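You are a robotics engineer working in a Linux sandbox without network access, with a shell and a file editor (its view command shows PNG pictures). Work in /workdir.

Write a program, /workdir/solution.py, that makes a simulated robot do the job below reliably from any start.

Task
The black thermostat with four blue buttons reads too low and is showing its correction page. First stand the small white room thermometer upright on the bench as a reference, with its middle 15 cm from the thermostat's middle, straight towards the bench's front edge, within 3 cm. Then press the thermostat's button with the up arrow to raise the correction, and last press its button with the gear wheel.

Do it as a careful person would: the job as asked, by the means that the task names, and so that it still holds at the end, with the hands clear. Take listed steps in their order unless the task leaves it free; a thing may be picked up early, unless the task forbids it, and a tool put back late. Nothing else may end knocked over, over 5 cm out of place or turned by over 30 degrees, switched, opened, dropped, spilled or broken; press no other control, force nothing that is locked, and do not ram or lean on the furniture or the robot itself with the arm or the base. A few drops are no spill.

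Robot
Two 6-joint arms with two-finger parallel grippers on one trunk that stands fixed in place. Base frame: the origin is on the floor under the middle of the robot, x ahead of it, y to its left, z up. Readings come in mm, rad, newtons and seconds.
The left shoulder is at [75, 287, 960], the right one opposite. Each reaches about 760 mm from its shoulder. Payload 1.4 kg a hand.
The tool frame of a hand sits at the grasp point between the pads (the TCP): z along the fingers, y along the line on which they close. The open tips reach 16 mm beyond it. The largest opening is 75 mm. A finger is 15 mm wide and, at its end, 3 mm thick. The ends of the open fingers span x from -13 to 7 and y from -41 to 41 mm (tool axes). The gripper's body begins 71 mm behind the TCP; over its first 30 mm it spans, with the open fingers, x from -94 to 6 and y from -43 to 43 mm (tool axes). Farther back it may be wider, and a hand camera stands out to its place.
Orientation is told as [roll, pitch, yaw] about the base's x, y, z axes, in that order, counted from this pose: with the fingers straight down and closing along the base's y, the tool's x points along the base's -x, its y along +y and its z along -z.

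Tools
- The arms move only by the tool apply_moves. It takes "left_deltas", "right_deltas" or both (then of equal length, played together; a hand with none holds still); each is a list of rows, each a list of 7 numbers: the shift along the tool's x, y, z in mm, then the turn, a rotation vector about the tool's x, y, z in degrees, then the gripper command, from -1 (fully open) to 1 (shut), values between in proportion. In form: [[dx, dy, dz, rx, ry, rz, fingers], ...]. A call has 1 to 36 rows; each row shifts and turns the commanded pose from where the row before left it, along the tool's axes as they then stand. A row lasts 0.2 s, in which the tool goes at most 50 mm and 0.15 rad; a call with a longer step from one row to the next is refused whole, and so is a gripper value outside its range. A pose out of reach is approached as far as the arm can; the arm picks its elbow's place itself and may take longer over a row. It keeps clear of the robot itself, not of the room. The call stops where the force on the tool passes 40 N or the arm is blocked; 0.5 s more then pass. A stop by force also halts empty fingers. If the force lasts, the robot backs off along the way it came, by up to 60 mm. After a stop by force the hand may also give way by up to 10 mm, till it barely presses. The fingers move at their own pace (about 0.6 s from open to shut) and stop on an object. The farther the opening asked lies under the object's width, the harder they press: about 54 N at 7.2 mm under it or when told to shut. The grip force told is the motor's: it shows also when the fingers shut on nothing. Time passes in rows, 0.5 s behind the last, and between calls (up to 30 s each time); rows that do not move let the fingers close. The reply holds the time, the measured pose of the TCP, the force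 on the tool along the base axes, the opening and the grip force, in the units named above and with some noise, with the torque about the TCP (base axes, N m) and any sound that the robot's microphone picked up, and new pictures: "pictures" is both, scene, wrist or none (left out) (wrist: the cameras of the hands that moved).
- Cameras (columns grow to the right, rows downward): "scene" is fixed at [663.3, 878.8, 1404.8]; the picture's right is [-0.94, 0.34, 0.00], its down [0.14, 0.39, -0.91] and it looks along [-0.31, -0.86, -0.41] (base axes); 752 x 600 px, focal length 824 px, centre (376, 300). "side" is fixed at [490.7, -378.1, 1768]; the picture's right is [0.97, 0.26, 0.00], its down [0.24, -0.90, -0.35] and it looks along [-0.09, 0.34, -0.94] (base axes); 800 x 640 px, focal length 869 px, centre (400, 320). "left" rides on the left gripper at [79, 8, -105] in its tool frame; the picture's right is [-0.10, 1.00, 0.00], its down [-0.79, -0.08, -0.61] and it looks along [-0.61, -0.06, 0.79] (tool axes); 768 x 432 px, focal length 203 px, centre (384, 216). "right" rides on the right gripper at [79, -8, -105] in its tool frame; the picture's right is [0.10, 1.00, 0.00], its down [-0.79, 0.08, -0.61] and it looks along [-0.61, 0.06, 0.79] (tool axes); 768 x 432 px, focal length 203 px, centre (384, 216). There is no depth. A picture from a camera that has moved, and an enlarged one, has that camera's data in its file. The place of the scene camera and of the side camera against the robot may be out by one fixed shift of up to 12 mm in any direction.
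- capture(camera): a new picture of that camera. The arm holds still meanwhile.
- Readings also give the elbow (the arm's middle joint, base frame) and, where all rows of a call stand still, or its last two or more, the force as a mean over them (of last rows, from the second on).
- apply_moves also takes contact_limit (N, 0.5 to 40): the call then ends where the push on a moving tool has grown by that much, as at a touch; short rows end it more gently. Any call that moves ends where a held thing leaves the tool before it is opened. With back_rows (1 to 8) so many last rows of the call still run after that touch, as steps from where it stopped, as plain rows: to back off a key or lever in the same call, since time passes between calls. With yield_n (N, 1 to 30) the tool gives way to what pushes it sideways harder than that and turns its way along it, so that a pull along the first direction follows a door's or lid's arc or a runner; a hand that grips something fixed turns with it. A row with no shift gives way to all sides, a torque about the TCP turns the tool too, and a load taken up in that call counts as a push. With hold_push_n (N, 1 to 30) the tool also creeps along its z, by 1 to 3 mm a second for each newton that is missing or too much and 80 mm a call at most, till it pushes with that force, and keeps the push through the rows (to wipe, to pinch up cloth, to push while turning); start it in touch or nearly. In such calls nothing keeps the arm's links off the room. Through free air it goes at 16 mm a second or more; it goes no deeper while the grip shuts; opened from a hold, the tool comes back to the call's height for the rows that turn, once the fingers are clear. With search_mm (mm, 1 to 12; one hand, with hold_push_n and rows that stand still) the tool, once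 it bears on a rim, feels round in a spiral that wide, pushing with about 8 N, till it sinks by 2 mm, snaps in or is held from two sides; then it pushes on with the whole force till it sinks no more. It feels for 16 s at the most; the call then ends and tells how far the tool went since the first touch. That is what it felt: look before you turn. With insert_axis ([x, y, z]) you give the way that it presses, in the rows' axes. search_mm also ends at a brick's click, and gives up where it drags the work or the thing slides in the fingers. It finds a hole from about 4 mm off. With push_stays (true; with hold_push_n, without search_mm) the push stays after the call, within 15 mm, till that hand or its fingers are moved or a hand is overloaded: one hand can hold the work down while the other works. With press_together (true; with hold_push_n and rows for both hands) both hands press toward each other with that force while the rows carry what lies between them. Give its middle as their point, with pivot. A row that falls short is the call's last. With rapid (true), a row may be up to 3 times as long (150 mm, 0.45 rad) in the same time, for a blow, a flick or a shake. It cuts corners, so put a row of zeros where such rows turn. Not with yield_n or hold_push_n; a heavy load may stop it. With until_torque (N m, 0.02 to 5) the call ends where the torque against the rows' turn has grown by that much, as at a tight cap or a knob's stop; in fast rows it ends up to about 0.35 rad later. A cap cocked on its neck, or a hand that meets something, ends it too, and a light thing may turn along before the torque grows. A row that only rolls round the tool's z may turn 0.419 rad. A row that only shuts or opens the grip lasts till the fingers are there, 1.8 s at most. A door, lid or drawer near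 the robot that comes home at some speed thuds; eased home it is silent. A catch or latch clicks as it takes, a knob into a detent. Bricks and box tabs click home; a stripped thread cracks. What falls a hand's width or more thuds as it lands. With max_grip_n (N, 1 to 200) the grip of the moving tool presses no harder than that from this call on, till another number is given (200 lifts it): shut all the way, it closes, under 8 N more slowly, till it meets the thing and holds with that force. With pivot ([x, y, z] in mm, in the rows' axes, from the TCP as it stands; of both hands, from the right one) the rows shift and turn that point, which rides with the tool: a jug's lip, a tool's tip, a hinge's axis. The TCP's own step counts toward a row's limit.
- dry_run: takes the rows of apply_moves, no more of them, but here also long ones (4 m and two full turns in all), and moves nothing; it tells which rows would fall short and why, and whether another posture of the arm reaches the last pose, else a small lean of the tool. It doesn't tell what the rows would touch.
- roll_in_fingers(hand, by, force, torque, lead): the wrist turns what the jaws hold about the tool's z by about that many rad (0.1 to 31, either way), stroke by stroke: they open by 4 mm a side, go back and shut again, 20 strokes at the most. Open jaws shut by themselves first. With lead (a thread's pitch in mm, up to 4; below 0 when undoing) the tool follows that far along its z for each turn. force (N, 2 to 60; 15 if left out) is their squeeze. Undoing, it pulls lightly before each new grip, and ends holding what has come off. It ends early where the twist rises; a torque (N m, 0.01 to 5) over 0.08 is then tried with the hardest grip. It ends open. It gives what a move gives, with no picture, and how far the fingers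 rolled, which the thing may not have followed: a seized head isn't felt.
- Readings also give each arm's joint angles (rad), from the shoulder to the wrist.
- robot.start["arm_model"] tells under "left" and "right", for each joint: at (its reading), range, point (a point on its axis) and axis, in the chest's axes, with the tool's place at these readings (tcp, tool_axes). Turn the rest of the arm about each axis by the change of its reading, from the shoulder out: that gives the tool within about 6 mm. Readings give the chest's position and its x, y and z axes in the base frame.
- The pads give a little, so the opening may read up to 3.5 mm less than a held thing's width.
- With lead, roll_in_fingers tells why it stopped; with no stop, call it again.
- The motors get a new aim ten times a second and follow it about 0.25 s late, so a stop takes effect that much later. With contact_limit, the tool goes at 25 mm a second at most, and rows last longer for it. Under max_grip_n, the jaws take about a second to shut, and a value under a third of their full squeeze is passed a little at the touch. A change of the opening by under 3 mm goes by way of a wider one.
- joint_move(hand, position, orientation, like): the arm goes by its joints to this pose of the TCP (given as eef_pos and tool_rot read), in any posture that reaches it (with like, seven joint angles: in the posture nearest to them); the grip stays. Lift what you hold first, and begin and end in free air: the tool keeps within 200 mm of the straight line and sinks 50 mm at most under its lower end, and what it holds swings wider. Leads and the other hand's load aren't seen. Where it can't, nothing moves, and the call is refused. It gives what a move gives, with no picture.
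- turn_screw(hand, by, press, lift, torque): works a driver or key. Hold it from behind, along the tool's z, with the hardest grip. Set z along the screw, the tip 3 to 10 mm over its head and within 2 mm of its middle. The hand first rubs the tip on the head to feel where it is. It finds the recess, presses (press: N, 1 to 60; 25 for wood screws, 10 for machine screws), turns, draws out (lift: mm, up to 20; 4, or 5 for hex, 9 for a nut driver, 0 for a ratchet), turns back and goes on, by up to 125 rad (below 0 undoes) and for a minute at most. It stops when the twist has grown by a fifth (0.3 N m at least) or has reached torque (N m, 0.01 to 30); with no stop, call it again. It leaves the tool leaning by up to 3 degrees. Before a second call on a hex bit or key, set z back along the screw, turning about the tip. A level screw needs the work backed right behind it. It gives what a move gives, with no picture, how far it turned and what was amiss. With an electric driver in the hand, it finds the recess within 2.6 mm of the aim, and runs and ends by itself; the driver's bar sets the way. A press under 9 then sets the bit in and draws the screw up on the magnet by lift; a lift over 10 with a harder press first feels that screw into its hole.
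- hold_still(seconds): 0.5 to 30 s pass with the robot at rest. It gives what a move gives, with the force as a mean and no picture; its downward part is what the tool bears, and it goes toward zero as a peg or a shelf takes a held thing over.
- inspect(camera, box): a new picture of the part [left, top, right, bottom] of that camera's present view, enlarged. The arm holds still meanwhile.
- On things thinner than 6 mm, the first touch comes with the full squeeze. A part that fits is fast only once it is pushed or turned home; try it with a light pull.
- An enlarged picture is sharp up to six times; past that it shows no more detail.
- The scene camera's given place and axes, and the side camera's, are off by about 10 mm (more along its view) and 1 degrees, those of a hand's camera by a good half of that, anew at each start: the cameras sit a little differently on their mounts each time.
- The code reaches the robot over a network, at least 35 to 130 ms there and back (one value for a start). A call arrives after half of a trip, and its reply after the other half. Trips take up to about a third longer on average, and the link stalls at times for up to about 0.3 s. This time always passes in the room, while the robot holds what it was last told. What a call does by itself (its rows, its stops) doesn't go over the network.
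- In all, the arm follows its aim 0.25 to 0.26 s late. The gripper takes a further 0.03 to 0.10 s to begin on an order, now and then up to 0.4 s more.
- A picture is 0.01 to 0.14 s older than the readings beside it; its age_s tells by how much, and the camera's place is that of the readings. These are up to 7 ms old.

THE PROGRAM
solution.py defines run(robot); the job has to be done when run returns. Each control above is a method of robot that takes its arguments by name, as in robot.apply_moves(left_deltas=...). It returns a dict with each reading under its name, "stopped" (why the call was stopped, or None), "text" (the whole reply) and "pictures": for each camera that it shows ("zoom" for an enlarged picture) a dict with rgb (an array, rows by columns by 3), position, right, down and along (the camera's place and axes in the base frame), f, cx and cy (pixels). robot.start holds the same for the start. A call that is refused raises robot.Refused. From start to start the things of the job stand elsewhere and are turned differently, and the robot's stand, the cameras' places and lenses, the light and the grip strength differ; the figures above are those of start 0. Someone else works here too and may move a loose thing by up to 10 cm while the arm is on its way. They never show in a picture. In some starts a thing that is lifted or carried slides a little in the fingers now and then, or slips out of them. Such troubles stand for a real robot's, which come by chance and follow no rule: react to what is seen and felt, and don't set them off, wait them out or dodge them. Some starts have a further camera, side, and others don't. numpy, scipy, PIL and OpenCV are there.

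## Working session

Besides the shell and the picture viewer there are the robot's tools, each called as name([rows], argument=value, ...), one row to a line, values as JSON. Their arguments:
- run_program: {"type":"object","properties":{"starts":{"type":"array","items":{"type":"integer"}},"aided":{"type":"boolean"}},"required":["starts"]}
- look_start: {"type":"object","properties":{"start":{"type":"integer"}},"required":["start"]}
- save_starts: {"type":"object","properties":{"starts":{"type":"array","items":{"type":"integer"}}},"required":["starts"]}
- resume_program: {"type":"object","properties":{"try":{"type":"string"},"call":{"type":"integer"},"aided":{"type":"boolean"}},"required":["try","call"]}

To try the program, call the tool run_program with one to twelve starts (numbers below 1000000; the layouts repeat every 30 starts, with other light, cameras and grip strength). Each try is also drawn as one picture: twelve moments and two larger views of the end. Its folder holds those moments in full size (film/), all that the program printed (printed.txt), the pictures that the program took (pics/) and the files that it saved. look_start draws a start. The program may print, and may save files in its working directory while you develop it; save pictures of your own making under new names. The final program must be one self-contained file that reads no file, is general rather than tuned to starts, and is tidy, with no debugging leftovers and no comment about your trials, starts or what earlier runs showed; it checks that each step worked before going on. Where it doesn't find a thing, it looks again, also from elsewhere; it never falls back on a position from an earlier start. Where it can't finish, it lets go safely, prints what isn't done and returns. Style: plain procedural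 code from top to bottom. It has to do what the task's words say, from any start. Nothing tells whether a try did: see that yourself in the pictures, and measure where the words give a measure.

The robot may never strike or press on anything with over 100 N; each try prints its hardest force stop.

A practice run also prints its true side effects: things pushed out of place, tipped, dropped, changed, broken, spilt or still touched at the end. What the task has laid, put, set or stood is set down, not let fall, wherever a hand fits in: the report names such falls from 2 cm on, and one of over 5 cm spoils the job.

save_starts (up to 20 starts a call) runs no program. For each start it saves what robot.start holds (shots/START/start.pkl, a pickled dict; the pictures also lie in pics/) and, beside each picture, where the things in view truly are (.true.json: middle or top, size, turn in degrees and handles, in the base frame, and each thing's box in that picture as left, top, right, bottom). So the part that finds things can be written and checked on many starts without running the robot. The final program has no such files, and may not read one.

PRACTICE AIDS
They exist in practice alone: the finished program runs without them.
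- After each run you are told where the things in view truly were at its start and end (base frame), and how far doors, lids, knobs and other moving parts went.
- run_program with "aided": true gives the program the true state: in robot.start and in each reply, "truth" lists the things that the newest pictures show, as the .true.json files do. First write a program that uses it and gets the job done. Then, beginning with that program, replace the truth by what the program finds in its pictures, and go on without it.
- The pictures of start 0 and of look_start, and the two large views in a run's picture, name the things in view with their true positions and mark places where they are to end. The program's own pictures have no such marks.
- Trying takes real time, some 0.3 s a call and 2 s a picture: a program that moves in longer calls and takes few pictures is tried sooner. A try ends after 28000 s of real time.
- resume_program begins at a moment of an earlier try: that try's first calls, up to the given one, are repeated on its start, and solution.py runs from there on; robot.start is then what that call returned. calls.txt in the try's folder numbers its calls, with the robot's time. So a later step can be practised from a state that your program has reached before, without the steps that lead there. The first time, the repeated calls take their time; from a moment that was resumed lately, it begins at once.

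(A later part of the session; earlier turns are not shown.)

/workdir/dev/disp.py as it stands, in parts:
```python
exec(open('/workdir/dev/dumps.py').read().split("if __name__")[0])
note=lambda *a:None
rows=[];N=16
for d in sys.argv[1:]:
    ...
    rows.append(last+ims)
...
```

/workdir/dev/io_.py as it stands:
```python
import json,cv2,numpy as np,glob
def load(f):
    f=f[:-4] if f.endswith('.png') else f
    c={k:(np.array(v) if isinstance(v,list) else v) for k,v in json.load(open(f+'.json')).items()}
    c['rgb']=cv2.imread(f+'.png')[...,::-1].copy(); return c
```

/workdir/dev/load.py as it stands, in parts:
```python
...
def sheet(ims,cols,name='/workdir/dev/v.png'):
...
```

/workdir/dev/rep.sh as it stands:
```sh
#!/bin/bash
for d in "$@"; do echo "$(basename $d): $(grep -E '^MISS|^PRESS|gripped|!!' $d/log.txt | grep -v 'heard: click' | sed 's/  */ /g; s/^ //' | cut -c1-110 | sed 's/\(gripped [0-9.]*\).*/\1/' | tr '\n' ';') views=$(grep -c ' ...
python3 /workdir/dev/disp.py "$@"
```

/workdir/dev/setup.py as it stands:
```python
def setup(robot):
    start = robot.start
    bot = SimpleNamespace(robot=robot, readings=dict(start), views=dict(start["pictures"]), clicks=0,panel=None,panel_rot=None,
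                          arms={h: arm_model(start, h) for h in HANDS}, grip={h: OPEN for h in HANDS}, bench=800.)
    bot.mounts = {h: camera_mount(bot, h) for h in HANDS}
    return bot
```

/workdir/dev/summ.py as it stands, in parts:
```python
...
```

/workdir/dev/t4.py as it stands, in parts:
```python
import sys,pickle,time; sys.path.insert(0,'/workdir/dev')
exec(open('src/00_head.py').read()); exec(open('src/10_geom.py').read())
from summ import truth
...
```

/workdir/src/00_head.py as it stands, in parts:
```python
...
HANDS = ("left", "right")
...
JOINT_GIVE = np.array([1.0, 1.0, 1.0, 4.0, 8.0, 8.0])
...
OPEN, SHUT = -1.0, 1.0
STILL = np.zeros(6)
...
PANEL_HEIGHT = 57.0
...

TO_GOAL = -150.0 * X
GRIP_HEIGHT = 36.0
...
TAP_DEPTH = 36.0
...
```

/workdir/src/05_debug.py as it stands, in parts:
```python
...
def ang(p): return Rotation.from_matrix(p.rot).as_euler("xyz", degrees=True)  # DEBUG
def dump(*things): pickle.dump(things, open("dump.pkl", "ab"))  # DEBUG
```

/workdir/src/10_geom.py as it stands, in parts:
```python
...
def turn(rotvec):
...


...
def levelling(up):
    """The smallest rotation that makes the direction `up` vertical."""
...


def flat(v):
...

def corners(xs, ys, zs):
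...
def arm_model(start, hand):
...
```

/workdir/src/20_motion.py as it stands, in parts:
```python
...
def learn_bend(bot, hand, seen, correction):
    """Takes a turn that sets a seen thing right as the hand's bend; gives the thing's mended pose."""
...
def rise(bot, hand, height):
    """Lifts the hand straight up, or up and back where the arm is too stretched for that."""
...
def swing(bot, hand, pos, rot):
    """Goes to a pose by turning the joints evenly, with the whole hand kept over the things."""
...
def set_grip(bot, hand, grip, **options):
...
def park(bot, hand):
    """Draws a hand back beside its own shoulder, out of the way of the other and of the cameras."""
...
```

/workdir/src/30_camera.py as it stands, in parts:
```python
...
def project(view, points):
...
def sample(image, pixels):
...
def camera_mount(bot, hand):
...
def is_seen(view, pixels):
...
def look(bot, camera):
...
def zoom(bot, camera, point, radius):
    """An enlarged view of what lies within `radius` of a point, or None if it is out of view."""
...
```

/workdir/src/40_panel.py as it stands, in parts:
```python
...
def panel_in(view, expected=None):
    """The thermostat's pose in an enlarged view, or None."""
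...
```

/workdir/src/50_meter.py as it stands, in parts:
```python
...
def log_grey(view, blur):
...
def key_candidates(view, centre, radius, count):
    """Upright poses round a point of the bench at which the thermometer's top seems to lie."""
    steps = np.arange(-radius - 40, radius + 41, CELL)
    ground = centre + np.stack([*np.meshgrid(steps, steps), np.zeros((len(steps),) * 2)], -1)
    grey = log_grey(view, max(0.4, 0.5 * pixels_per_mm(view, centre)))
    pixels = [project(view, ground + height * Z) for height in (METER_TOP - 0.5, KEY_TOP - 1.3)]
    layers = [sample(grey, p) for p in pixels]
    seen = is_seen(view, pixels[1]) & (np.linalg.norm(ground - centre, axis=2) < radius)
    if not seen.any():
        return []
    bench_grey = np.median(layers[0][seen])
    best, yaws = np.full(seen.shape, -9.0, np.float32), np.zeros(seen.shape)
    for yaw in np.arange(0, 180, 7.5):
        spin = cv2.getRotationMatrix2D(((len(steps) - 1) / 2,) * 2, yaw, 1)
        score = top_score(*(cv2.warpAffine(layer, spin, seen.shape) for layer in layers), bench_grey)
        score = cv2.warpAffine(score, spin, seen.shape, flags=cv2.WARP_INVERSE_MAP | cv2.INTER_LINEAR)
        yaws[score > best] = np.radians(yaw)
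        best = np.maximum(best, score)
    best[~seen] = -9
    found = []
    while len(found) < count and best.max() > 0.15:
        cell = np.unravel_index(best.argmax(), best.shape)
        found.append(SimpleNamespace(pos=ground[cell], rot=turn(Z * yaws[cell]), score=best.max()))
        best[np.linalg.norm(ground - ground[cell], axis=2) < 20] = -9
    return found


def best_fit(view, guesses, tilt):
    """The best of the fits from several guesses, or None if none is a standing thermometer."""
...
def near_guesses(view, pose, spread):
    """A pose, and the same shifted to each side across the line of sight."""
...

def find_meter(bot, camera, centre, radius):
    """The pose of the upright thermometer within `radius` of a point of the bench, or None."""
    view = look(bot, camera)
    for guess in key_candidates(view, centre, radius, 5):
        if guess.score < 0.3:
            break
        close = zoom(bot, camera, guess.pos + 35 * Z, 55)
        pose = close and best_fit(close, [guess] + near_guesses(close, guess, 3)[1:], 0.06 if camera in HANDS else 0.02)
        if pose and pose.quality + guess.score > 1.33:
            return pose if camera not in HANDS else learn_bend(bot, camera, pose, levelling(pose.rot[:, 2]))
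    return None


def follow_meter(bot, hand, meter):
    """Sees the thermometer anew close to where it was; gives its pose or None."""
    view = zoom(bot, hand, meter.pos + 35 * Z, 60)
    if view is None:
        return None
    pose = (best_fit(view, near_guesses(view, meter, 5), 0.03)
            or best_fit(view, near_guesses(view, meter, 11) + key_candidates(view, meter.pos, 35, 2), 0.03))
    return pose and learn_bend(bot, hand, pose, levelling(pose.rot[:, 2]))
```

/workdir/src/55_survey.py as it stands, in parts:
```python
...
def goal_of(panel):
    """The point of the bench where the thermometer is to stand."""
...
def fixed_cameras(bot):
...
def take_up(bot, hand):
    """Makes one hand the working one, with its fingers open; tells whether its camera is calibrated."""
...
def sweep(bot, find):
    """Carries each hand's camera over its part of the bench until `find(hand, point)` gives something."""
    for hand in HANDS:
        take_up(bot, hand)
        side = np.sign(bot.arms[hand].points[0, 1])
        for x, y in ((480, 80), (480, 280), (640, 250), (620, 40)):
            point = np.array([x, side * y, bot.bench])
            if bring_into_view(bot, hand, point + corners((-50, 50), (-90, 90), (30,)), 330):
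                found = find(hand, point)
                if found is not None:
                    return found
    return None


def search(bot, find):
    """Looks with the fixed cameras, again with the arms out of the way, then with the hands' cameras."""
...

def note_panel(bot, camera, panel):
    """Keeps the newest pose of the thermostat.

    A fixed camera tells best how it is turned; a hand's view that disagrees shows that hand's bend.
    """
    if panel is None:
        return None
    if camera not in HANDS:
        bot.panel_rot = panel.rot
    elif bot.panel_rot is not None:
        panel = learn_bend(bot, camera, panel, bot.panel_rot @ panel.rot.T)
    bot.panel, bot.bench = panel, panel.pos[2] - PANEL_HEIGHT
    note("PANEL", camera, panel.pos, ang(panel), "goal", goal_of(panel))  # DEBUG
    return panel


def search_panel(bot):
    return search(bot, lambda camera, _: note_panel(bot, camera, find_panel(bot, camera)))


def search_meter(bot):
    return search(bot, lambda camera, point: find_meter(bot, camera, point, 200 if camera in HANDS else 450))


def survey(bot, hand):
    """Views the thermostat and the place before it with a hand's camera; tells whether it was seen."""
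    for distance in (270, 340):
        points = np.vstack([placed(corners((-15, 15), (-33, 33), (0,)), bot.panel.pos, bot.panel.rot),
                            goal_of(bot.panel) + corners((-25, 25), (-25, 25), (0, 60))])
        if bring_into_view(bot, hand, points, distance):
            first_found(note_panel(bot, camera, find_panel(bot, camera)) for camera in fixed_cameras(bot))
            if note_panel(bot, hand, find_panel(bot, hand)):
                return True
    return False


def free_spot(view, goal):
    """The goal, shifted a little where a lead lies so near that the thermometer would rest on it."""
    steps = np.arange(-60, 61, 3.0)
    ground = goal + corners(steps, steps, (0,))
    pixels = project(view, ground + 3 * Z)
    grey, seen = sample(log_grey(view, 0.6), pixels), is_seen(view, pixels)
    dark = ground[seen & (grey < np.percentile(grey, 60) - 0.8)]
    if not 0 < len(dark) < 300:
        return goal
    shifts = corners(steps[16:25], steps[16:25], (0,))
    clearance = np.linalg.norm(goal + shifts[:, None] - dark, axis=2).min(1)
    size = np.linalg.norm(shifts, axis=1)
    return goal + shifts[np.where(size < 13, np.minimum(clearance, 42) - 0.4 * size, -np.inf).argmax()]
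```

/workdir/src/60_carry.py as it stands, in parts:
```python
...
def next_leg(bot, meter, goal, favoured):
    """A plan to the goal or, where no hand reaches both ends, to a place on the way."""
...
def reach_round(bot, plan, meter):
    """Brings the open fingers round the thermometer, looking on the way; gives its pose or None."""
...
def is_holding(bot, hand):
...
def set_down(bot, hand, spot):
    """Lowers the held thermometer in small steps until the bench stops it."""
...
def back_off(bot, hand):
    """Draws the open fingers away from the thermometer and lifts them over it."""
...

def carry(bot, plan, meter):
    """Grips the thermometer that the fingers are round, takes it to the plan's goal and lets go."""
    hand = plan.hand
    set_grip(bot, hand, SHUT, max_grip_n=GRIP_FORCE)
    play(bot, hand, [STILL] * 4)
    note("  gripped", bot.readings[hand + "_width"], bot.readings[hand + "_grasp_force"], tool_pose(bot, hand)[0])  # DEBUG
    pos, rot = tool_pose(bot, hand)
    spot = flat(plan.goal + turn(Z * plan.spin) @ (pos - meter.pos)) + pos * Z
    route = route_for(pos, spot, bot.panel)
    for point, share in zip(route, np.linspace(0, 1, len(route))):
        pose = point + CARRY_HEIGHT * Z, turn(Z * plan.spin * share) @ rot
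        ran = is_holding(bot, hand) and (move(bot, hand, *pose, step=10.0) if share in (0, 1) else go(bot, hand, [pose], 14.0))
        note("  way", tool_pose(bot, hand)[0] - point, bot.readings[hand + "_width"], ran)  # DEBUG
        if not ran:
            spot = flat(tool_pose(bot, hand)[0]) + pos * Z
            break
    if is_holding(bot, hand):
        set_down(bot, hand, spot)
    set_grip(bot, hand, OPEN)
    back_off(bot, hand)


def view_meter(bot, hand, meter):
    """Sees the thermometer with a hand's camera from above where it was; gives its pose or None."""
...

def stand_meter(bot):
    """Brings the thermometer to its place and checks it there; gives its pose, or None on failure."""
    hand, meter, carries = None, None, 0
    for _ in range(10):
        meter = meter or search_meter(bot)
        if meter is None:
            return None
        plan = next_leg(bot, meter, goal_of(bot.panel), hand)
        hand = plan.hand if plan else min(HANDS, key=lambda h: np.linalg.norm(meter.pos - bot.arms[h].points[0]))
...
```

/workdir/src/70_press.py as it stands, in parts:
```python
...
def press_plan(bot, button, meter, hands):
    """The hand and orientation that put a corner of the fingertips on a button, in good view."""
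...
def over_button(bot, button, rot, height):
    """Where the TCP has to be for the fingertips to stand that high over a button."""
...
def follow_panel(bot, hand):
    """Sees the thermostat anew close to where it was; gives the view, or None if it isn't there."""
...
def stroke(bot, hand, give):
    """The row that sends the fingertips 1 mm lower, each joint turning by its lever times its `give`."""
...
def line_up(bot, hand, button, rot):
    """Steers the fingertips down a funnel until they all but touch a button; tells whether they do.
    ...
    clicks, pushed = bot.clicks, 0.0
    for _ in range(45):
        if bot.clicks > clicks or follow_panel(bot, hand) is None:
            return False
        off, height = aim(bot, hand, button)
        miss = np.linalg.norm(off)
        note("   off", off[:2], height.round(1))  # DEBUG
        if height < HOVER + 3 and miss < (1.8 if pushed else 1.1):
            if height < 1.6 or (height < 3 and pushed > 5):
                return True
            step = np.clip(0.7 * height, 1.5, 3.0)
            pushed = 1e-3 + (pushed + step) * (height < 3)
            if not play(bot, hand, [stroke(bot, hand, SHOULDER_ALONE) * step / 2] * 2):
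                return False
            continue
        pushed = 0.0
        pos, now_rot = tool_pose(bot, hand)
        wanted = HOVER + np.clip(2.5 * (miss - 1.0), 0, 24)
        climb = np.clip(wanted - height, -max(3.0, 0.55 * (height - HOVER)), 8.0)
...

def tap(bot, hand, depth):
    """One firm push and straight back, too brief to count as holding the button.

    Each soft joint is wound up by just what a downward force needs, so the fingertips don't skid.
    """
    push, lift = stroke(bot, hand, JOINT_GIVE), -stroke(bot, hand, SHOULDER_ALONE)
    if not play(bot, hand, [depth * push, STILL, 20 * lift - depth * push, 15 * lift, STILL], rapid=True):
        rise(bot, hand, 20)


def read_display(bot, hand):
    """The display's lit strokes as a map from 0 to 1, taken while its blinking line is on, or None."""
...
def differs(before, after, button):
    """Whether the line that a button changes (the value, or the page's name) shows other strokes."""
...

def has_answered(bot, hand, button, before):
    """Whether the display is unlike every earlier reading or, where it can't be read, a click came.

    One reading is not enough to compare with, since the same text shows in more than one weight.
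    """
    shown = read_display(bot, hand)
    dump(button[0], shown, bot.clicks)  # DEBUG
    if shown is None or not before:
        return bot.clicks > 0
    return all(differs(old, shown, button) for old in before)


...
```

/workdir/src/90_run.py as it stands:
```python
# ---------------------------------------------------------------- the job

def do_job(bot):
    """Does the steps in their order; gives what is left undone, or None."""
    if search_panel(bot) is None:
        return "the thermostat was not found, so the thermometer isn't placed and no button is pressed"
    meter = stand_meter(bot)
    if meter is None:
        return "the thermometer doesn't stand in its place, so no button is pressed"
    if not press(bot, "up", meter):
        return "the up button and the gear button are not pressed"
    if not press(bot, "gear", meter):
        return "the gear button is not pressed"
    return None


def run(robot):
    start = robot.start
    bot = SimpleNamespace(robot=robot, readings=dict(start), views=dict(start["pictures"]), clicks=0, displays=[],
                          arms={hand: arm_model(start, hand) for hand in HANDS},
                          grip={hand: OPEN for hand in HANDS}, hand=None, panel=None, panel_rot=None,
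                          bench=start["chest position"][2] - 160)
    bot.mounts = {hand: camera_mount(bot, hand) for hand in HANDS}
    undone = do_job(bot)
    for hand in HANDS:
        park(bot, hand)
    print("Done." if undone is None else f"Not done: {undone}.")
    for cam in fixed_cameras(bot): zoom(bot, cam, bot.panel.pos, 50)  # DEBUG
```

run_program(starts=[1,2,3,4,6,7])

```text
start 1: the program ran to its end; ended at 135 s after 130 calls; force stops 0; side effects: none; picture: runs/021_start1/film.png
truly, at the start (base frame, mm): room thermometer middle [490.0, -14.0, 829.0], turned -178.0 degrees; work bench top [700.0, 100.0, 800.0], turned -90.0 degrees; up arrow button middle [634.0, 130.0, 857.0], slid to -0.0 (shut 0.0, open 1.0); settings button middle [628.0, 79.0, 856.0], slid to -0.0 (shut 0.0, open 1.0); unit button middle [490.0, -8.0, 858.0], slid to -0.0 (shut 0.0, open 2.0); down arrow button middle [619.0, 132.0, 858.0], slid to -0.0 (shut 0.0, open 1.0); power button middle [614.0, 80.0, 857.0], slid to -0.0 (shut 0.0, open 1.0); thermostat middle [622.0, 107.0, 830.0], turned -96.0 degrees; heater lock ring middle [611.0, 56.0, 834.0], turned to 0.0 degrees (shut 0.0, open 360.0); heater lead middle [625.0, 178.0, 806.0]; heater plug middle [610.0, 45.0, 834.0], turned 150.0 degrees; fan lock ring middle [615.0, -175.0, 808.0], turned to 360.0 degrees (shut 0.0, open 360.0); fan plug middle [616.0, -186.0, 807.0], turned 11.0 degrees; sensor housing middle [664.0, 103.0, 829.0], slid to 0.0 (shut 0.0, open 0.0)
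truly, at the end (base frame, mm): room thermometer middle [474.0, 99.0, 829.0], turned -179.0 degrees; work bench top [700.0, 100.0, 800.0], turned -90.0 degrees; up arrow button middle [635.0, 130.0, 857.0], slid to -0.0 (shut 0.0, open 1.0); settings button middle [629.0, 79.0, 856.0], slid to -0.0 (shut 0.0, open 1.0); unit button middle [474.0, 105.0, 858.0], slid to -0.0 (shut 0.0, open 2.0); pencil middle [680.0, -512.0, 804.0], turned -4.0 degrees
truly, parts that move: up arrow button slides from 0 (shut) to 1 (open) mm: -0 at the start, -0 to -0 on the way, -0 at the end; settings button slides from 0 (shut) to 1 (open) mm: -0 at the start, -0 to -0 on the way, -0 at the end; unit button slides from 0 (shut) to 2 (open) mm: -0 at the start, -0 to -0 on the way, -0 at the end; down arrow button slides from 0 (shut) to 1 (open) mm: -0 at the start, -0 to -0 on the way, -0 at the end; power button slides from 0 (shut) to 1 (open) mm: -0 at the start, -0 to -0 on the way, -0 at the end; heater lock ring turns from 0 (shut) to 360 (open) degrees: 0 at the start, 0 to 0 on the way, 0 at the end; fan lock ring turns from 0 (shut) to 360 (open) degrees: 360 at the start, 360 to 360 on the way, 360 at the end; sensor housing slides from 0 (shut) to 0 (open) mm: 0 at the start, 0 to 0 on the way, 0 at the end
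Done.

start 2: the program ran to its end; ended at 129 s after 127 calls; force stops 0; side effects: none; picture: runs/021_start2/film.png
truly, at the start (base frame, mm): room thermometer middle [421.0, -37.0, 829.0], turned -54.0 degrees; work bench top [750.0, 100.0, 800.0], turned -90.0 degrees; unit button middle [416.0, -40.0, 858.0], slid to -0.0 (shut 0.0, open 2.0); thermostat middle [594.0, 99.0, 828.0], turned -90.0 degrees; heater lock ring middle [588.0, 47.0, 832.0], turned to 0.0 degrees (shut 0.0, open 360.0); heater plug middle [588.0, 36.0, 832.0], turned 94.0 degrees; heater lead middle [519.0, -59.0, 818.0]; sensor housing middle [636.0, 100.0, 829.0], slid to 0.0 (shut 0.0, open 0.0); sensor cap middle [649.0, 100.0, 829.0], turned -90.0 degrees
truly, at the end (base frame, mm): room thermometer middle [448.0, 96.0, 829.0], turned -55.0 degrees; work bench top [750.0, 100.0, 800.0], turned -90.0 degrees; up arrow button middle [603.0, 123.0, 855.0], slid to -0.0 (shut 0.0, open 1.0); settings button middle [603.0, 72.0, 855.0], slid to -0.0 (shut 0.0, open 1.0); unit button middle [443.0, 93.0, 858.0], slid to -0.0 (shut 0.0, open 2.0)
truly, parts that move: unit button slides from 0 (shut) to 2 (open) mm: -0 at the start, -0 to -0 on the way, -0 at the end; heater lock ring turns from 0 (shut) to 360 (open) degrees: 0 at the start, 0 to 0 on the way, 0 at the end; sensor housing slides from 0 (shut) to 0 (open) mm: 0 at the start, 0 to 0 on the way, 0 at the end; up arrow button slides from 0 (shut) to 1 (open) mm: -0 at the start, -0 to 0.1 on the way, -0 at the end; settings button slides from 0 (shut) to 1 (open) mm: -0 at the start, -0 to -0 on the way, -0 at the end; down arrow button slides from 0 (shut) to 1 (open) mm: -0 at the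 start, -0 to -0 on the way, -0 at the end; power button slides from 0 (shut) to 1 (open) mm: -0 at the start, -0 to -0 on the way, -0 at the end; output socket slides from 0 (shut) to 0 (open) mm: -0 at the start, -0 to -0 on the way, -0 at the end
Done.

start 3: the program ran to its end; ended at 168 s after 143 calls; force stops 0; side effects: none; picture: runs/021_start3/film.png
truly, at the start (base frame, mm): room thermometer middle [470.0, -79.0, 829.0], turned -165.0 degrees; work bench top [650.0, 100.0, 800.0], turned -90.0 degrees; up arrow button middle [611.0, 144.0, 855.0], slid to -0.0 (shut 0.0, open 1.0); settings button middle [610.0, 93.0, 855.0], slid to -0.0 (shut 0.0, open 1.0); unit button middle [468.0, -73.0, 858.0], slid to -0.0 (shut 0.0, open 2.0); down arrow button middle [596.0, 145.0, 855.0], slid to -0.0 (shut 0.0, open 1.0); power button middle [595.0, 93.0, 855.0], slid to -0.0 (shut 0.0, open 1.0); heater lead middle [584.0, 178.0, 806.0]; thermostat middle [602.0, 120.0, 828.0], turned -92.0 degrees; heater lock ring middle [595.0, 68.0, 832.0], turned to 0.0 degrees (shut 0.0, open 360.0); heater plug middle [594.0, 58.0, 832.0], turned 92.0 degrees; sensor housing middle [644.0, 119.0, 829.0], slid to 0.0 (shut 0.0, open 0.0); pencil middle [630.0, -512.0, 804.0], turned -4.0 degrees; sensor cap middle [658.0, 119.0, 829.0], turned -92.0 degrees; fan plug middle [566.0, -186.0, 807.0], turned 11.0 degrees; fan lock ring middle [565.0, -175.0, 808.0], turned to 360.0 degrees (shut 0.0, open 360.0)
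truly, at the end (base frame, mm): room thermometer middle [461.0, 122.0, 829.0], turned -146.0 degrees; work bench top [650.0, 100.0, 800.0], turned -90.0 degrees; up arrow button middle [612.0, 144.0, 855.0], slid to -0.0 (shut 0.0, open 1.0); settings button middle [610.0, 93.0, 855.0], slid to -0.0 (shut 0.0, open 1.0); unit button middle [457.0, 127.0, 858.0], slid to -0.0 (shut 0.0, open 2.0); pencil middle [630.0, -512.0, 804.0], turned -4.0 degrees; warming plate middle [665.0, 460.0, 808.0], turned -90.0 degrees; cross screwdriver middle [570.0, 700.0, 815.0], turned -78.0 degrees; fan plug middle [566.0, -186.0, 807.0], turned 11.0 degrees; fan lock ring middle [565.0, -175.0, 808.0], turned to 360.0 degrees (shut 0.0, open 360.0); heater lead middle [585.0, 178.0, 806.0]
truly, parts that move: up arrow button slides from 0 (shut) to 1 (open) mm: -0 at the start, -0 to 0.2 on the way, -0 at the end; settings button slides from 0 (shut) to 1 (open) mm: -0 at the start, -0 to 0.2 on the way, -0 at the end; unit button slides from 0 (shut) to 2 (open) mm: -0 at the start, -0 to -0 on the way, -0 at the end; down arrow button slides from 0 (shut) to 1 (open) mm: -0 at the start, -0 to -0 on the way, -0 at the end; power button slides from 0 (shut) to 1 (open) mm: -0 at the start, -0 to -0 on the way, -0 at the end; heater lock ring turns from 0 (shut) to 360 (open) degrees: 0 at the start, 0 to 0 on the way, 0 at the end; sensor housing slides from 0 (shut) to 0 (open) mm: 0 at the start, 0 to 0 on the way, 0 at the end; fan lock ring turns from 0 (shut) to 360 (open) degrees: 360 at the start, 360 to 360 on the way, 360 at the end
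Done.

start 4: the program ran to its end; ended at 164 s after 141 calls; force stops 0; side effects: none; picture: runs/021_start4/film.png
truly, at the start (base frame, mm): room thermometer middle [542.0, -119.0, 829.0], turned 37.0 degrees; work bench top [700.0, 50.0, 800.0], turned -90.0 degrees; up arrow button middle [661.0, 124.0, 855.0], slid to -0.0 (shut 0.0, open 1.0); settings button middle [653.0, 74.0, 855.0], slid to -0.0 (shut 0.0, open 1.0); power button middle [638.0, 76.0, 855.0], slid to -0.0 (shut 0.0, open 1.0); down arrow button middle [646.0, 127.0, 855.0], slid to -0.0 (shut 0.0, open 1.0); heater lead middle [623.0, 138.0, 807.0]; heater lock ring middle [635.0, 51.0, 832.0], turned to 0.0 degrees (shut 0.0, open 360.0); heater plug middle [633.0, 40.0, 832.0], turned 94.0 degrees; unit button middle [546.0, -124.0, 858.0], slid to -0.0 (shut 0.0, open 2.0); thermostat middle [649.0, 101.0, 828.0], turned -99.0 degrees; sensor housing middle [690.0, 95.0, 829.0], slid to 0.0 (shut 0.0, open 0.0)
truly, at the end (base frame, mm): room thermometer middle [498.0, 106.0, 829.0], turned 39.0 degrees; work bench top [700.0, 50.0, 800.0], turned -90.0 degrees; up arrow button middle [662.0, 124.0, 855.0], slid to -0.0 (shut 0.0, open 1.0); settings button middle [654.0, 73.0, 855.0], slid to -0.0 (shut 0.0, open 1.0); cross screwdriver middle [620.0, 650.0, 815.0], turned -78.0 degrees; unit button middle [502.0, 102.0, 858.0], slid to -0.0 (shut 0.0, open 2.0); fan plug middle [616.0, -236.0, 807.0], turned 11.0 degrees
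truly, parts that move: up arrow button slides from 0 (shut) to 1 (open) mm: -0 at the start, -0 to 0.4 on the way, -0 at the end; settings button slides from 0 (shut) to 1 (open) mm: -0 at the start, -0 to -0 on the way, -0 at the end; power button slides from 0 (shut) to 1 (open) mm: -0 at the start, -0 to -0 on the way, -0 at the end; down arrow button slides from 0 (shut) to 1 (open) mm: -0 at the start, -0 to -0 on the way, -0 at the end; heater lock ring turns from 0 (shut) to 360 (open) degrees: 0 at the start, 0 to 0 on the way, 0 at the end; unit button slides from 0 (shut) to 2 (open) mm: -0 at the start, -0 to -0 on the way, -0 at the end; sensor housing slides from 0 (shut) to 0 (open) mm: 0 at the start, 0 to 0 on the way, 0 at the end; output socket slides from 0 (shut) to 0 (open) mm: 0 at the start, 0 to 0 on the way, 0 at the end
Done.

start 6: the program ran to its end; ended at 164 s after 142 calls; force stops 0; side effects: none; picture: runs/021_start6/film.png
truly, at the start (base frame, mm): room thermometer middle [525.0, -162.0, 829.0], turned -155.0 degrees; work bench top [700.0, 150.0, 800.0], turned -90.0 degrees; up arrow button middle [619.0, 159.0, 858.0], slid to -0.0 (shut 0.0, open 1.0); settings button middle [615.0, 108.0, 857.0], slid to -0.0 (shut 0.0, open 1.0); down arrow button middle [604.0, 160.0, 858.0], slid to -0.0 (shut 0.0, open 1.0); power button middle [600.0, 109.0, 857.0], slid to -0.0 (shut 0.0, open 1.0); heater lock ring middle [598.0, 84.0, 834.0], turned to 0.0 degrees (shut 0.0, open 360.0); thermostat middle [608.0, 136.0, 831.0], turned -94.0 degrees; heater plug middle [597.0, 74.0, 834.0], turned 151.0 degrees; unit button middle [523.0, -156.0, 858.0], slid to -0.0 (shut 0.0, open 2.0); heater lead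 middle [627.0, 224.0, 806.0]; sensor housing middle [650.0, 133.0, 829.0], slid to 0.0 (shut 0.0, open 0.0); sensor cap middle [663.0, 132.0, 829.0], turned -94.0 degrees; pencil middle [680.0, -462.0, 804.0], turned -4.0 degrees
truly, at the end (base frame, mm): room thermometer middle [460.0, 127.0, 829.0], turned -134.0 degrees; work bench top [700.0, 150.0, 800.0], turned -90.0 degrees; up arrow button middle [619.0, 159.0, 858.0], slid to -0.0 (shut 0.0, open 1.0); settings button middle [616.0, 108.0, 857.0], slid to -0.0 (shut 0.0, open 1.0); unit button middle [456.0, 132.0, 858.0], slid to -0.0 (shut 0.0, open 2.0); pencil middle [680.0, -462.0, 804.0], turned -4.0 degrees
truly, parts that move: up arrow button slides from 0 (shut) to 1 (open) mm: -0 at the start, -0 to -0 on the way, -0 at the end; settings button slides from 0 (shut) to 1 (open) mm: -0 at the start, -0 to -0 on the way, -0 at the end; down arrow button slides from 0 (shut) to 1 (open) mm: -0 at the start, -0 to -0 on the way, -0 at the end; power button slides from 0 (shut) to 1 (open) mm: -0 at the start, -0 to -0 on the way, -0 at the end; heater lock ring turns from 0 (shut) to 360 (open) degrees: 0 at the start, 0 to 0 on the way, 0 at the end; unit button slides from 0 (shut) to 2 (open) mm: -0 at the start, -0 to -0 on the way, -0 at the end; sensor housing slides from 0 (shut) to 0 (open) mm: 0 at the start, 0 to 0 on the way, 0 at the end; output socket slides from 0 (shut) to 0 (open) mm: 0 at the start, 0 to 0 on the way, 0 at the end
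Done.

start 7: the program ran to its end; ended at 160 s after 144 calls; force stops 0; side effects: none; picture: runs/021_start7/film.png
truly, at the start (base frame, mm): room thermometer middle [527.0, -103.0, 829.0], turned -29.0 degrees; work bench top [700.0, 50.0, 800.0], turned -90.0 degrees; up arrow button middle [661.0, 104.0, 855.0], slid to -0.0 (shut 0.0, open 1.0); settings button middle [654.0, 53.0, 855.0], slid to -0.0 (shut 0.0, open 1.0); unit button middle [524.0, -108.0, 858.0], slid to -0.0 (shut 0.0, open 2.0); down arrow button middle [646.0, 106.0, 855.0], slid to -0.0 (shut 0.0, open 1.0); power button middle [639.0, 55.0, 855.0], slid to -0.0 (shut 0.0, open 1.0); heater lead middle [629.0, 131.0, 806.0]; heater lock ring middle [636.0, 30.0, 832.0], turned to 0.0 degrees (shut 0.0, open 360.0); thermostat middle [649.0, 81.0, 828.0], turned -98.0 degrees; heater plug middle [635.0, 20.0, 832.0], turned 90.0 degrees; fan lock ring middle [615.0, -225.0, 808.0], turned to 360.0 degrees (shut 0.0, open 360.0); sensor housing middle [691.0, 76.0, 829.0], slid to 0.0 (shut 0.0, open 0.0); fan plug middle [616.0, -236.0, 807.0], turned 11.0 degrees
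truly, at the end (base frame, mm): room thermometer middle [494.0, 88.0, 829.0], turned 31.0 degrees; work bench top [700.0, 50.0, 800.0], turned -90.0 degrees; up arrow button middle [661.0, 104.0, 855.0], slid to -0.0 (shut 0.0, open 1.0); settings button middle [654.0, 53.0, 855.0], slid to -0.0 (shut 0.0, open 1.0); cross screwdriver middle [620.0, 650.0, 815.0], turned -78.0 degrees; unit button middle [497.0, 83.0, 858.0], slid to -0.0 (shut 0.0, open 2.0)
truly, parts that move: up arrow button slides from 0 (shut) to 1 (open) mm: -0 at the start, -0 to -0 on the way, -0 at the end; settings button slides from 0 (shut) to 1 (open) mm: -0 at the start, -0 to 0.3 on the way, -0 at the end; unit button slides from 0 (shut) to 2 (open) mm: -0 at the start, -0 to -0 on the way, -0 at the end; down arrow button slides from 0 (shut) to 1 (open) mm: -0 at the start, -0 to -0 on the way, -0 at the end; power button slides from 0 (shut) to 1 (open) mm: -0 at the start, -0 to -0 on the way, -0 at the end; heater lock ring turns from 0 (shut) to 360 (open) degrees: 0 at the start, 0 to 0 on the way, 0 at the end; fan lock ring turns from 0 (shut) to 360 (open) degrees: 360 at the start, 360 to 360 on the way, 360 at the end; sensor housing slides from 0 (shut) to 0 (open) mm: 0 at the start, 0 to 0 on the way, 0 at the end
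Done.
```

```bash
cd /workdir; bash dev/rep.sh runs/021_*
```

```text
021_start1: gripped 21.6;MISS [ 0.74 -2.88 -1.84];PRESS up 41.0 1 True;PRESS gear 41.0 1 True; views=4 off=21 seen=0.98
021_start2: gripped 21.6;MISS [ 2.12 -9.44 4.04];PRESS up 36.0 0 True;PRESS gear 41.0 1 True; views=4 off=17 seen=1.0
021_start3: gripped 21.5;MISS [ 2.9 4.71 -1.68];PRESS up 36.0 0 True;PRESS gear 41.0 1 True; views=4 off=20 seen=1.0
021_start4: gripped 21.6;MISS [ 1.07 -2.6 -0.07];PRESS up 36.0 0 True;PRESS gear 41.0 1 True; views=4 off=23 seen=1.0
021_start6: gripped 21.8;MISS [-2.31 -6.57 -3.42];PRESS up 36.0 0 True;PRESS gear 41.0 1 True; views=4 off=22 seen=1.0
021_start7: gripped 21.8;MISS [-1.48 4.12 0.85];PRESS up 41.0 1 True;PRESS gear 41.0 1 True; views=4 off=19 seen=1.0
```

View /workdir/dev/v.png

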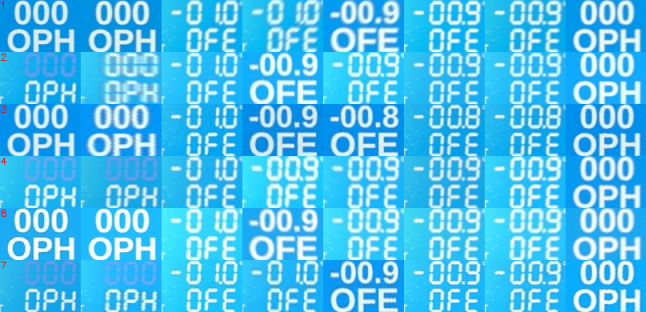

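```bash
cd /workdir; ls runs/011_start11/pics/*_{left,right}.png | tr '\n' ' '; python3 - <<'E'
import cv2,glob,numpy as np
f=sorted(glob.glob('/workdir/runs/011_start11/pics/*_left.png')+glob.glob('/workdir/runs/011_start11/pics/*_right.png'))
ims=[cv2.imread(x)[0:260,190:580] for x in (f[3],f[4],f[-2],f[-1])]
cv2.imwrite('/workdir/dev/v.png',np.hstack(ims))
E
```

```text
runs/011_start11/pics/000_left.png runs/011_start11/pics/000_right.png runs/011_start11/pics/020_left.png runs/011_start11/pics/022_left.png runs/011_start11/pics/023_left.png runs/011_start11/pics/028_left.png runs/011_start11/pics/089_left.png runs/011_start11/pics/091_left.png runs/011_start11/pics/092_left.png runs/011_start11/pics/100_left.png 
```

View /workdir/dev/v.png

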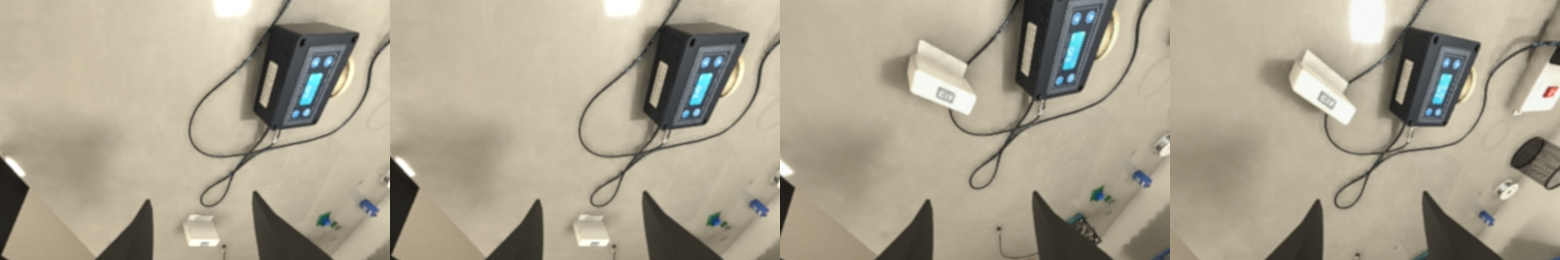

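```bash
cd /workdir; grep -E "PANEL|MISS|meter|round|gripped|bend" runs/011_start11/log.txt | sed 's/  */ /g' | cut -c1-110 | head -22; grep down runs/011_start11/log.txt | sed 's/  */ /g' | tail -5; cat > dev/t10.py <<'E'
exec(open('/workdir/dev/load.py').read())
note=lambda *a:None
def L(f):
    v=load(f); v['hidden']=np.zeros(v['rgb'].shape[:2],np.uint8); return v
p=panel_in(L('runs/011_start11/pics/021_zoom.png')); g=goal_of(p); v=L('runs/011_start11/pics/022_left.png')
print(g,free_spot(v,g)-g)
steps=np.arange(-60,61,3.0); G=g+corners(steps,steps,(0,)); grey=sample(log_grey(v,.6),project(v,G+3*Z))
d=G[grey<np.percentile(grey,60)-.8]-g; print(len(d),np.linalg.norm(d,axis=1).min(), d[np.linalg.norm(d,axis=1).argmin()])
E
python3 dev/t10.py
```

```text
PANEL side [679.05 274.1 855.77] [ 2.31 1.53 -4.41] goal [528.47 276.28 798.77]
 meter 1.0 [1. 1. 1.] [537.3 14. 811.03] [ 0.39 -2.15 154.73] [np.float32(0.94)]
PANEL scene [673.09 277.07 841.02] [ 1.49 0.22 -4.2 ] goal [523.11 278.8 784.02]
 bend left [ 3.25 -2.48 -3.39]
PANEL left [690.4 254.76 866.84] [ 1.49 0.22 -4.2 ] goal [540.42 256.49 809.84]
 meter 0.27 [0.37 0.22 0.18] [576.49 267.23 807.85] [-4.62 1.77 2.08] [np.float32(0.43)]
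 meter 0.14 [0.16 0.2 0. ] [564.82 213.69 811.18] [ 1.9 -0.91 -14.84] [np.float32(0.28)]
 meter 0.25 [0.39 0.14 0.17] [556.03 237.17 788.74] [ 1.55 0.39 29.08] [np.float32(0.17)]
 meter 0.99 [1. 1. 0.98] [551.37 -19.79 810.49] [ 3.31 1.44 155.93] [np.float32(0.97)]
 bend left [ 5.21 0.47 -2.68]
 meter 0.65 [0.39 0.8 0.9 ] [540.38 -14.13 813.09] [ 2.18 1.06 153.14] [0]
 meter 1.0 [1. 1. 1.] [555.9 -24.07 815.69] [ 4.28 4.04 153.71] [0]
 bend left [1.97 4.33 0.37]
 round 40 [-24.87 1.91 -64.73] [-5.36 -1.09 -1.66]
 meter 0.99 [1. 0.99 1. ] [555.51 -12.65 814.12] [ -0.81 0.38 153.77] [0]
 bend left [ 2.58 4.72 -0.17]
 round 0 [-15.99 -2.68 -36.74] [ 0.29 -0.48 -0.13]
 meter 0.95 [0. 1. 0.83] [551.72 -14.86 814.54] [ -0.55 -0.66 148.31] [0]
 bend left [ 3.03 4.11 -0.59]
 round 0 [2.73 3.62 2.14] [ 0.8 0.23 -5.17]
 meter 1.0 [0. 1. 1.] [550.77 -16.63 815.02] [ -0.48 -0.49 144.66] [0]
 bend left [ 3.4 3.67 -0.94]
 down [ 0.22 0.07 -2.4 ] 0 [-0.1 0.7 1.1]
 down [ 1.52 0.27 -4.6 ] 0 [-0.3 -0.4 2. ]
 down [ 2.92 0.07 -4.8 ] 1 [-1. 0.2 2.9]
 down [ 4.12 -0.03 -5.1 ] 2 [-0.5 0.4 2.5]
 down [ 5.52 -0.53 -5.3 ] 3 [-1.5 0. 3.5]
[557.49 255.39 817.85] [0. 0. 0.]Traceback (most recent call last):
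  File "/workdir/dev/t10.py", line 8, in <module>
    d=G[grey<np.percentile(grey,60)-.8]-g; print(len(d),np.linalg.norm(d,axis=1).min(), d[np.linalg.norm(d,axis=1).argmin()])
                                                        ~~~~~~~~~~~~~~~~~~~~~~~~~~~~^^
    return umr_minimum(a, axis, None, out, keepdims, initial, where)
ValueError: zero-size array to reduction operation minimum which has no identity
```

```bash
cd /workdir; cat > dev/t10.py <<'E'
exec(open('/workdir/dev/load.py').read())
note=lambda *a:None
def L(f):
    v=load(f); v['hidden']=np.zeros(v['rgb'].shape[:2],np.uint8); return v
ims=[]
for d in ['011_start11','011_start19','011_start15','011_start5']+[f'021_start{s}' for s in (1,2,3,4,6,7)]:
    fs=sorted(glob.glob(f'runs/{d}/pics/*.png')); k=[i for i,f in enumerate(fs) if f.endswith(('left.png','right.png')) and '000_' not in f][0]
    p=panel_in(L(fs[k+1])); v=L(fs[k]); 
    if p is None: continue
    R=levelling(p.rot[:,2]); 
    g=goal_of(p); steps=np.arange(-75,76,1.5); G=g+corners(steps,steps,(0,))
    grey=sample(log_grey(v,.5),project(v,G+3*Z)).reshape(101,101)
    bh=cv2.morphologyEx(grey,cv2.MORPH_BLACKHAT,np.ones((9,9)))
    print(d,bh.max().round(2),(bh>.35).sum(),end='; ')
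    ims.append(np.vstack([np.exp(grey)-10,np.clip(bh*300,0,255)]).astype(np.uint8))
sheet(ims,10)
E
python3 dev/t10.py
```

```text
011_start11 0.79 192; 011_start19 0.44 26; 011_start15 1.28 197; 011_start5 0.17 0; 021_start1 0.06 0; 021_start2 0.03 0; 021_start3 0.96 34; 021_start4 1.17 126; 021_start6 0.06 0; 021_start7 1.22 119; 
```

View /workdir/dev/v.png

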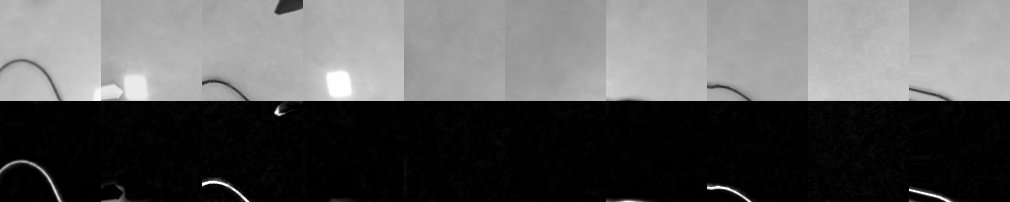

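```bash
cd /workdir; python3 - <<'E'
def sub(p,a,b,new):
    s=open(p).read(); i=s.index(a); j=s.index(b,i) if b else len(s); open(p,'w').write(s[:i]+new+s[j:])
def rep(p,a,b):
    s=open(p).read(); assert a in s,(p,a); open(p,'w').write(s.replace(a,b))
sub('src/50_meter.py','def find_meter','def follow_meter','''def find_meter(bot, camera, centre, radius):
    """The pose of the upright thermometer within `radius` of a point of the bench, or None."""
    for guess in key_candidates(look(bot, camera), centre, radius, 5):
        close = zoom(bot, camera, guess.pos + 35 * Z, 55)
        pose = close and best_fit(close, near_guesses(close, guess, 3), 0.06 if camera in HANDS else 0.02)
        if pose and pose.quality + guess.score > 1.4:
            return pose
    return None


''')
rep('src/50_meter.py',"best.max() > 0.15","best.max() > 0.4")
sub('src/55_survey.py','def note_panel','def search_panel','''def onto_bench(bot, camera, pose, height):
    """Slides a pose along a fixed camera's line of sight, which is its least sure direction, to the bench."""
    if pose is not None and camera not in HANDS and abs(pose.pos[2] - height - bot.bench) < 70:
        eye = np.array(bot.views[camera]["position"], float)
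        pose.pos = eye + (pose.pos - eye) * (bot.bench + height - eye[2]) / (pose.pos[2] - eye[2])
    return pose


def note_panel(bot, camera, panel):
    """Keeps the newest pose of the thermostat.

    A fixed camera tells best how it is turned; a hand's view that disagrees shows that hand's bend.
    """
    if panel is None:
        return None
    if camera not in HANDS:
        bot.panel_rot = panel.rot
    elif bot.panel_rot is not None:
        panel = learn_bend(bot, camera, panel, bot.panel_rot @ panel.rot.T)
    bot.panel = onto_bench(bot, camera, panel, PANEL_HEIGHT)
    bot.bench = bot.panel.pos[2] - PANEL_HEIGHT
    note("PANEL", camera, panel.pos, ang(panel), "goal", goal_of(panel))  # DEBUG
    return bot.panel


''')
sub('src/55_survey.py','def search_meter','def survey','''def search_meter(bot):
    def find(camera, point):
        return onto_bench(bot, camera, find_meter(bot, camera, point, 200 if camera in HANDS else 450), 0)

    return search(bot, find)


''')
sub('src/55_survey.py','def free_spot',None,'''def free_spot(view, goal):
    """The goal, shifted a little where a lead lies so near that the thermometer would rest on it."""
    steps = np.arange(-60, 61, 1.5)
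    ground = goal + corners(steps, steps, (0,)).reshape(len(steps), len(steps), 3)
    pixels = project(view, ground + 3 * Z)
    lines = cv2.morphologyEx(sample(log_grey(view, 0.5), pixels), cv2.MORPH_BLACKHAT, np.ones((9, 9)))
    lead = ground[is_seen(view, pixels) & (lines > 0.4)]
    if len(lead) < 20:
        return goal
    shifts = corners(range(-10, 11, 2), range(-10, 11, 2), (0,))
    clearance = np.linalg.norm(goal + shifts[:, None] - lead, axis=2).min(1)
    size = np.linalg.norm(shifts, axis=1)
    return goal + shifts[np.where(size <= 10, np.minimum(clearance, 42) - 0.4 * size, -np.inf).argmax()]
''')
rep('src/60_carry.py','''    if is_holding(bot, hand):
        set_down(bot, hand, spot)
    set_grip(bot, hand, OPEN)
    back_off(bot, hand)
''','''    let_go(bot, hand, spot)
''')
rep('src/60_carry.py','def carry(bot','''def let_go(bot, hand, spot):
    """Stands the thermometer on the bench if the hand still has it, opens and draws away."""
    if is_holding(bot, hand):
        set_down(bot, hand, spot)
    set_grip(bot, hand, OPEN)
    back_off(bot, hand)


def carry(bot''')
rep('src/60_carry.py',"                return found\n","                return learn_bend(bot, hand, found, levelling(found.rot[:, 2]))\n")
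sub('src/60_carry.py','def stand_meter',None,'''def miss_of(bot, meter):
    return np.linalg.norm(flat(meter.pos - goal_of(bot.panel)))


def stand_meter(bot, meter):
    """Sees that the thermometer stands in its place, and carries it there until it does.

    `meter` is its last checked pose, if any. Gives its pose, or None on failure.
    """
    hand = bot.hand if meter else None
    allowed = 22.0 if meter else 16.0
    for _ in range(12):
        meter = meter or search_meter(bot)
        if meter is None:
            return None
        if hand is None:
            plan = next_leg(bot, meter, goal_of(bot.panel), bot.hand)
            hand = plan.hand if plan else HANDS[int(meter.pos[1] < 0)]
        take_up(bot, hand)
        if not survey(bot, hand):
            hand = HANDS[1 - HANDS.index(hand)]
            if search_panel(bot) is None:
                return None
            continue
        near = find_meter(bot, hand, goal_of(bot.panel), 60)
        if near is not None: note("MISS", near.pos - goal_of(bot.panel), ang(near)[:2])  # DEBUG
        if near is not None and miss_of(bot, near) < allowed:
            return near
        spot = goal_of(bot.panel) if near else free_spot(look(bot, hand), goal_of(bot.panel))
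        note("SPOT", spot - goal_of(bot.panel))  # DEBUG
        meter = near or view_meter(bot, hand, meter)
        plan = meter and next_leg(bot, meter, spot, hand)
        if plan is None or plan.hand != hand:
            hand = plan and plan.hand
            continue
        gripped = reach_round(bot, plan, meter)
        if gripped is None:
            back_off(bot, hand)
            continue
        if near is not None:
            plan.goal = plan.goal + gripped.pos - near.pos
            allowed = min(allowed + 3, 22.0)
        carry(bot, plan, gripped)
        bot.carries += 1
        meter = SimpleNamespace(pos=flat(plan.goal) + bot.bench * Z, rot=turn(Z * plan.spin) @ gripped.rot)
    return None
''')
sub('src/70_press.py','def has_answered',None,'''def has_answered(bot, hand, button):
    """Whether the display is unlike every earlier reading or, where it can't be read, a click came.

    One reading is not enough to compare with, since the same text shows in more than one weight.
    """
    shown = read_display(bot, hand)
    dump(button[0], shown, bot.clicks)  # DEBUG
    if shown is None or not bot.before:
        return bot.clicks > 0
    return all(differs(old, shown, button) for old in bot.before)


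def take_position(bot, button, meter):
    """Brings shut fingertips high over a button; gives the hand and its orientation, or None."""
    hand, rot = press_plan(bot, button, meter, HANDS)
    if hand is not None and (hand != bot.hand or not bot.mounts[hand].known):
        if not (take_up(bot, hand) and survey(bot, hand)):
            return None
        hand, rot = press_plan(bot, button, meter, [hand])
    if hand is None:
        return None
    set_grip(bot, hand, SHUT)
    if not swing(bot, hand, over_button(bot, button, rot, 45), rot):
        return None
    if not note_panel(bot, hand, bot.panel if follow_panel(bot, hand) else None) or miss_of(bot, meter) > 45:
        return None
    return hand, rot


def press(bot, button, meter):
    """One try at a button, with no tap if the thermostat has answered by then; tells whether it has."""
    position = take_position(bot, button, meter)
    if position is None:
        return False
    hand, rot = position
    if bot.before is None:
        read_display(bot, hand)
        bot.before, bot.clicks = list(bot.displays), 0
    elif has_answered(bot, hand, button):
        return True
    if line_up(bot, hand, button, rot) and not has_answered(bot, hand, button):
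        note("TAP")  # DEBUG
        tap(bot, hand)
    else:
        rise(bot, hand, 25)
    answered = has_answered(bot, hand, button)
    note("PRESS", button, bot.clicks, answered)  # DEBUG
    rise(bot, hand, 25)
    return answered
''')
rep('src/70_press.py',"def tap(bot, hand, depth):","def tap(bot, hand):")
rep('src/70_press.py',"push, lift = stroke(bot, hand, JOINT_GIVE),","push, lift = TAP_DEPTH * stroke(bot, hand, JOINT_GIVE),")
rep('src/70_press.py',"[depth * push, STILL, 20 * lift - depth * push, 15 * lift, STILL]","[push, STILL, 20 * lift - push, 15 * lift, STILL]")
rep('src/70_press.py',"height < 1.6 or","height < 1.9 or")
rep('src/70_press.py',"np.clip(0.7 * height, 1.5, 3.0)","np.clip(0.5 * height, 1.2, 2.6)")
open('src/90_run.py','w').write('''# ---------------------------------------------------------------- the job

def do_job(bot, undone):
    """Does the steps in their order, and strikes each from `undone` once it is seen to have worked.

    The thermometer's place is checked before every press and at the end.
    """
    if search_panel(bot) is None:
        return
    meter = None
    for _ in range(12):
        carries = bot.carries
        undone.insert(0, "stand")
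        meter = stand_meter(bot, meter)
        if meter is None:
            return
        undone.remove("stand")
        if not undone:
            return
        if bot.carries > carries and "up" not in undone:
            undone.insert(0, "up")
            bot.before, bot.displays = None, bot.displays[-1:]
        if press(bot, undone[0], meter):
            undone.pop(0)
            bot.before = None


def run(robot):
    start = robot.start
    bot = SimpleNamespace(robot=robot, readings=dict(start), views=dict(start["pictures"]),
                          arms={hand: arm_model(start, hand) for hand in HANDS},
                          grip={hand: OPEN for hand in HANDS}, hand=None, carries=0,
                          bench=start["chest position"][2] - BENCH_BELOW_CHEST, panel=None, panel_rot=None,
                          displays=[], before=None, clicks=0)
    bot.mounts = {hand: camera_mount(bot, hand) for hand in HANDS}
    undone = ["up", "gear"]
    do_job(bot, undone)
    for hand in HANDS:
        park(bot, hand)
    print("Done." if not undone else f"Not done: {undone}.")
    for cam in fixed_cameras(bot): zoom(bot, cam, bot.panel.pos, 50)  # DEBUG
''')
rep('src/00_head.py',"TO_GOAL =","BENCH_BELOW_CHEST = 160.0\nTO_GOAL =")
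E
grep -n "STEPS" src/*.py
```

```text
(no output)
```

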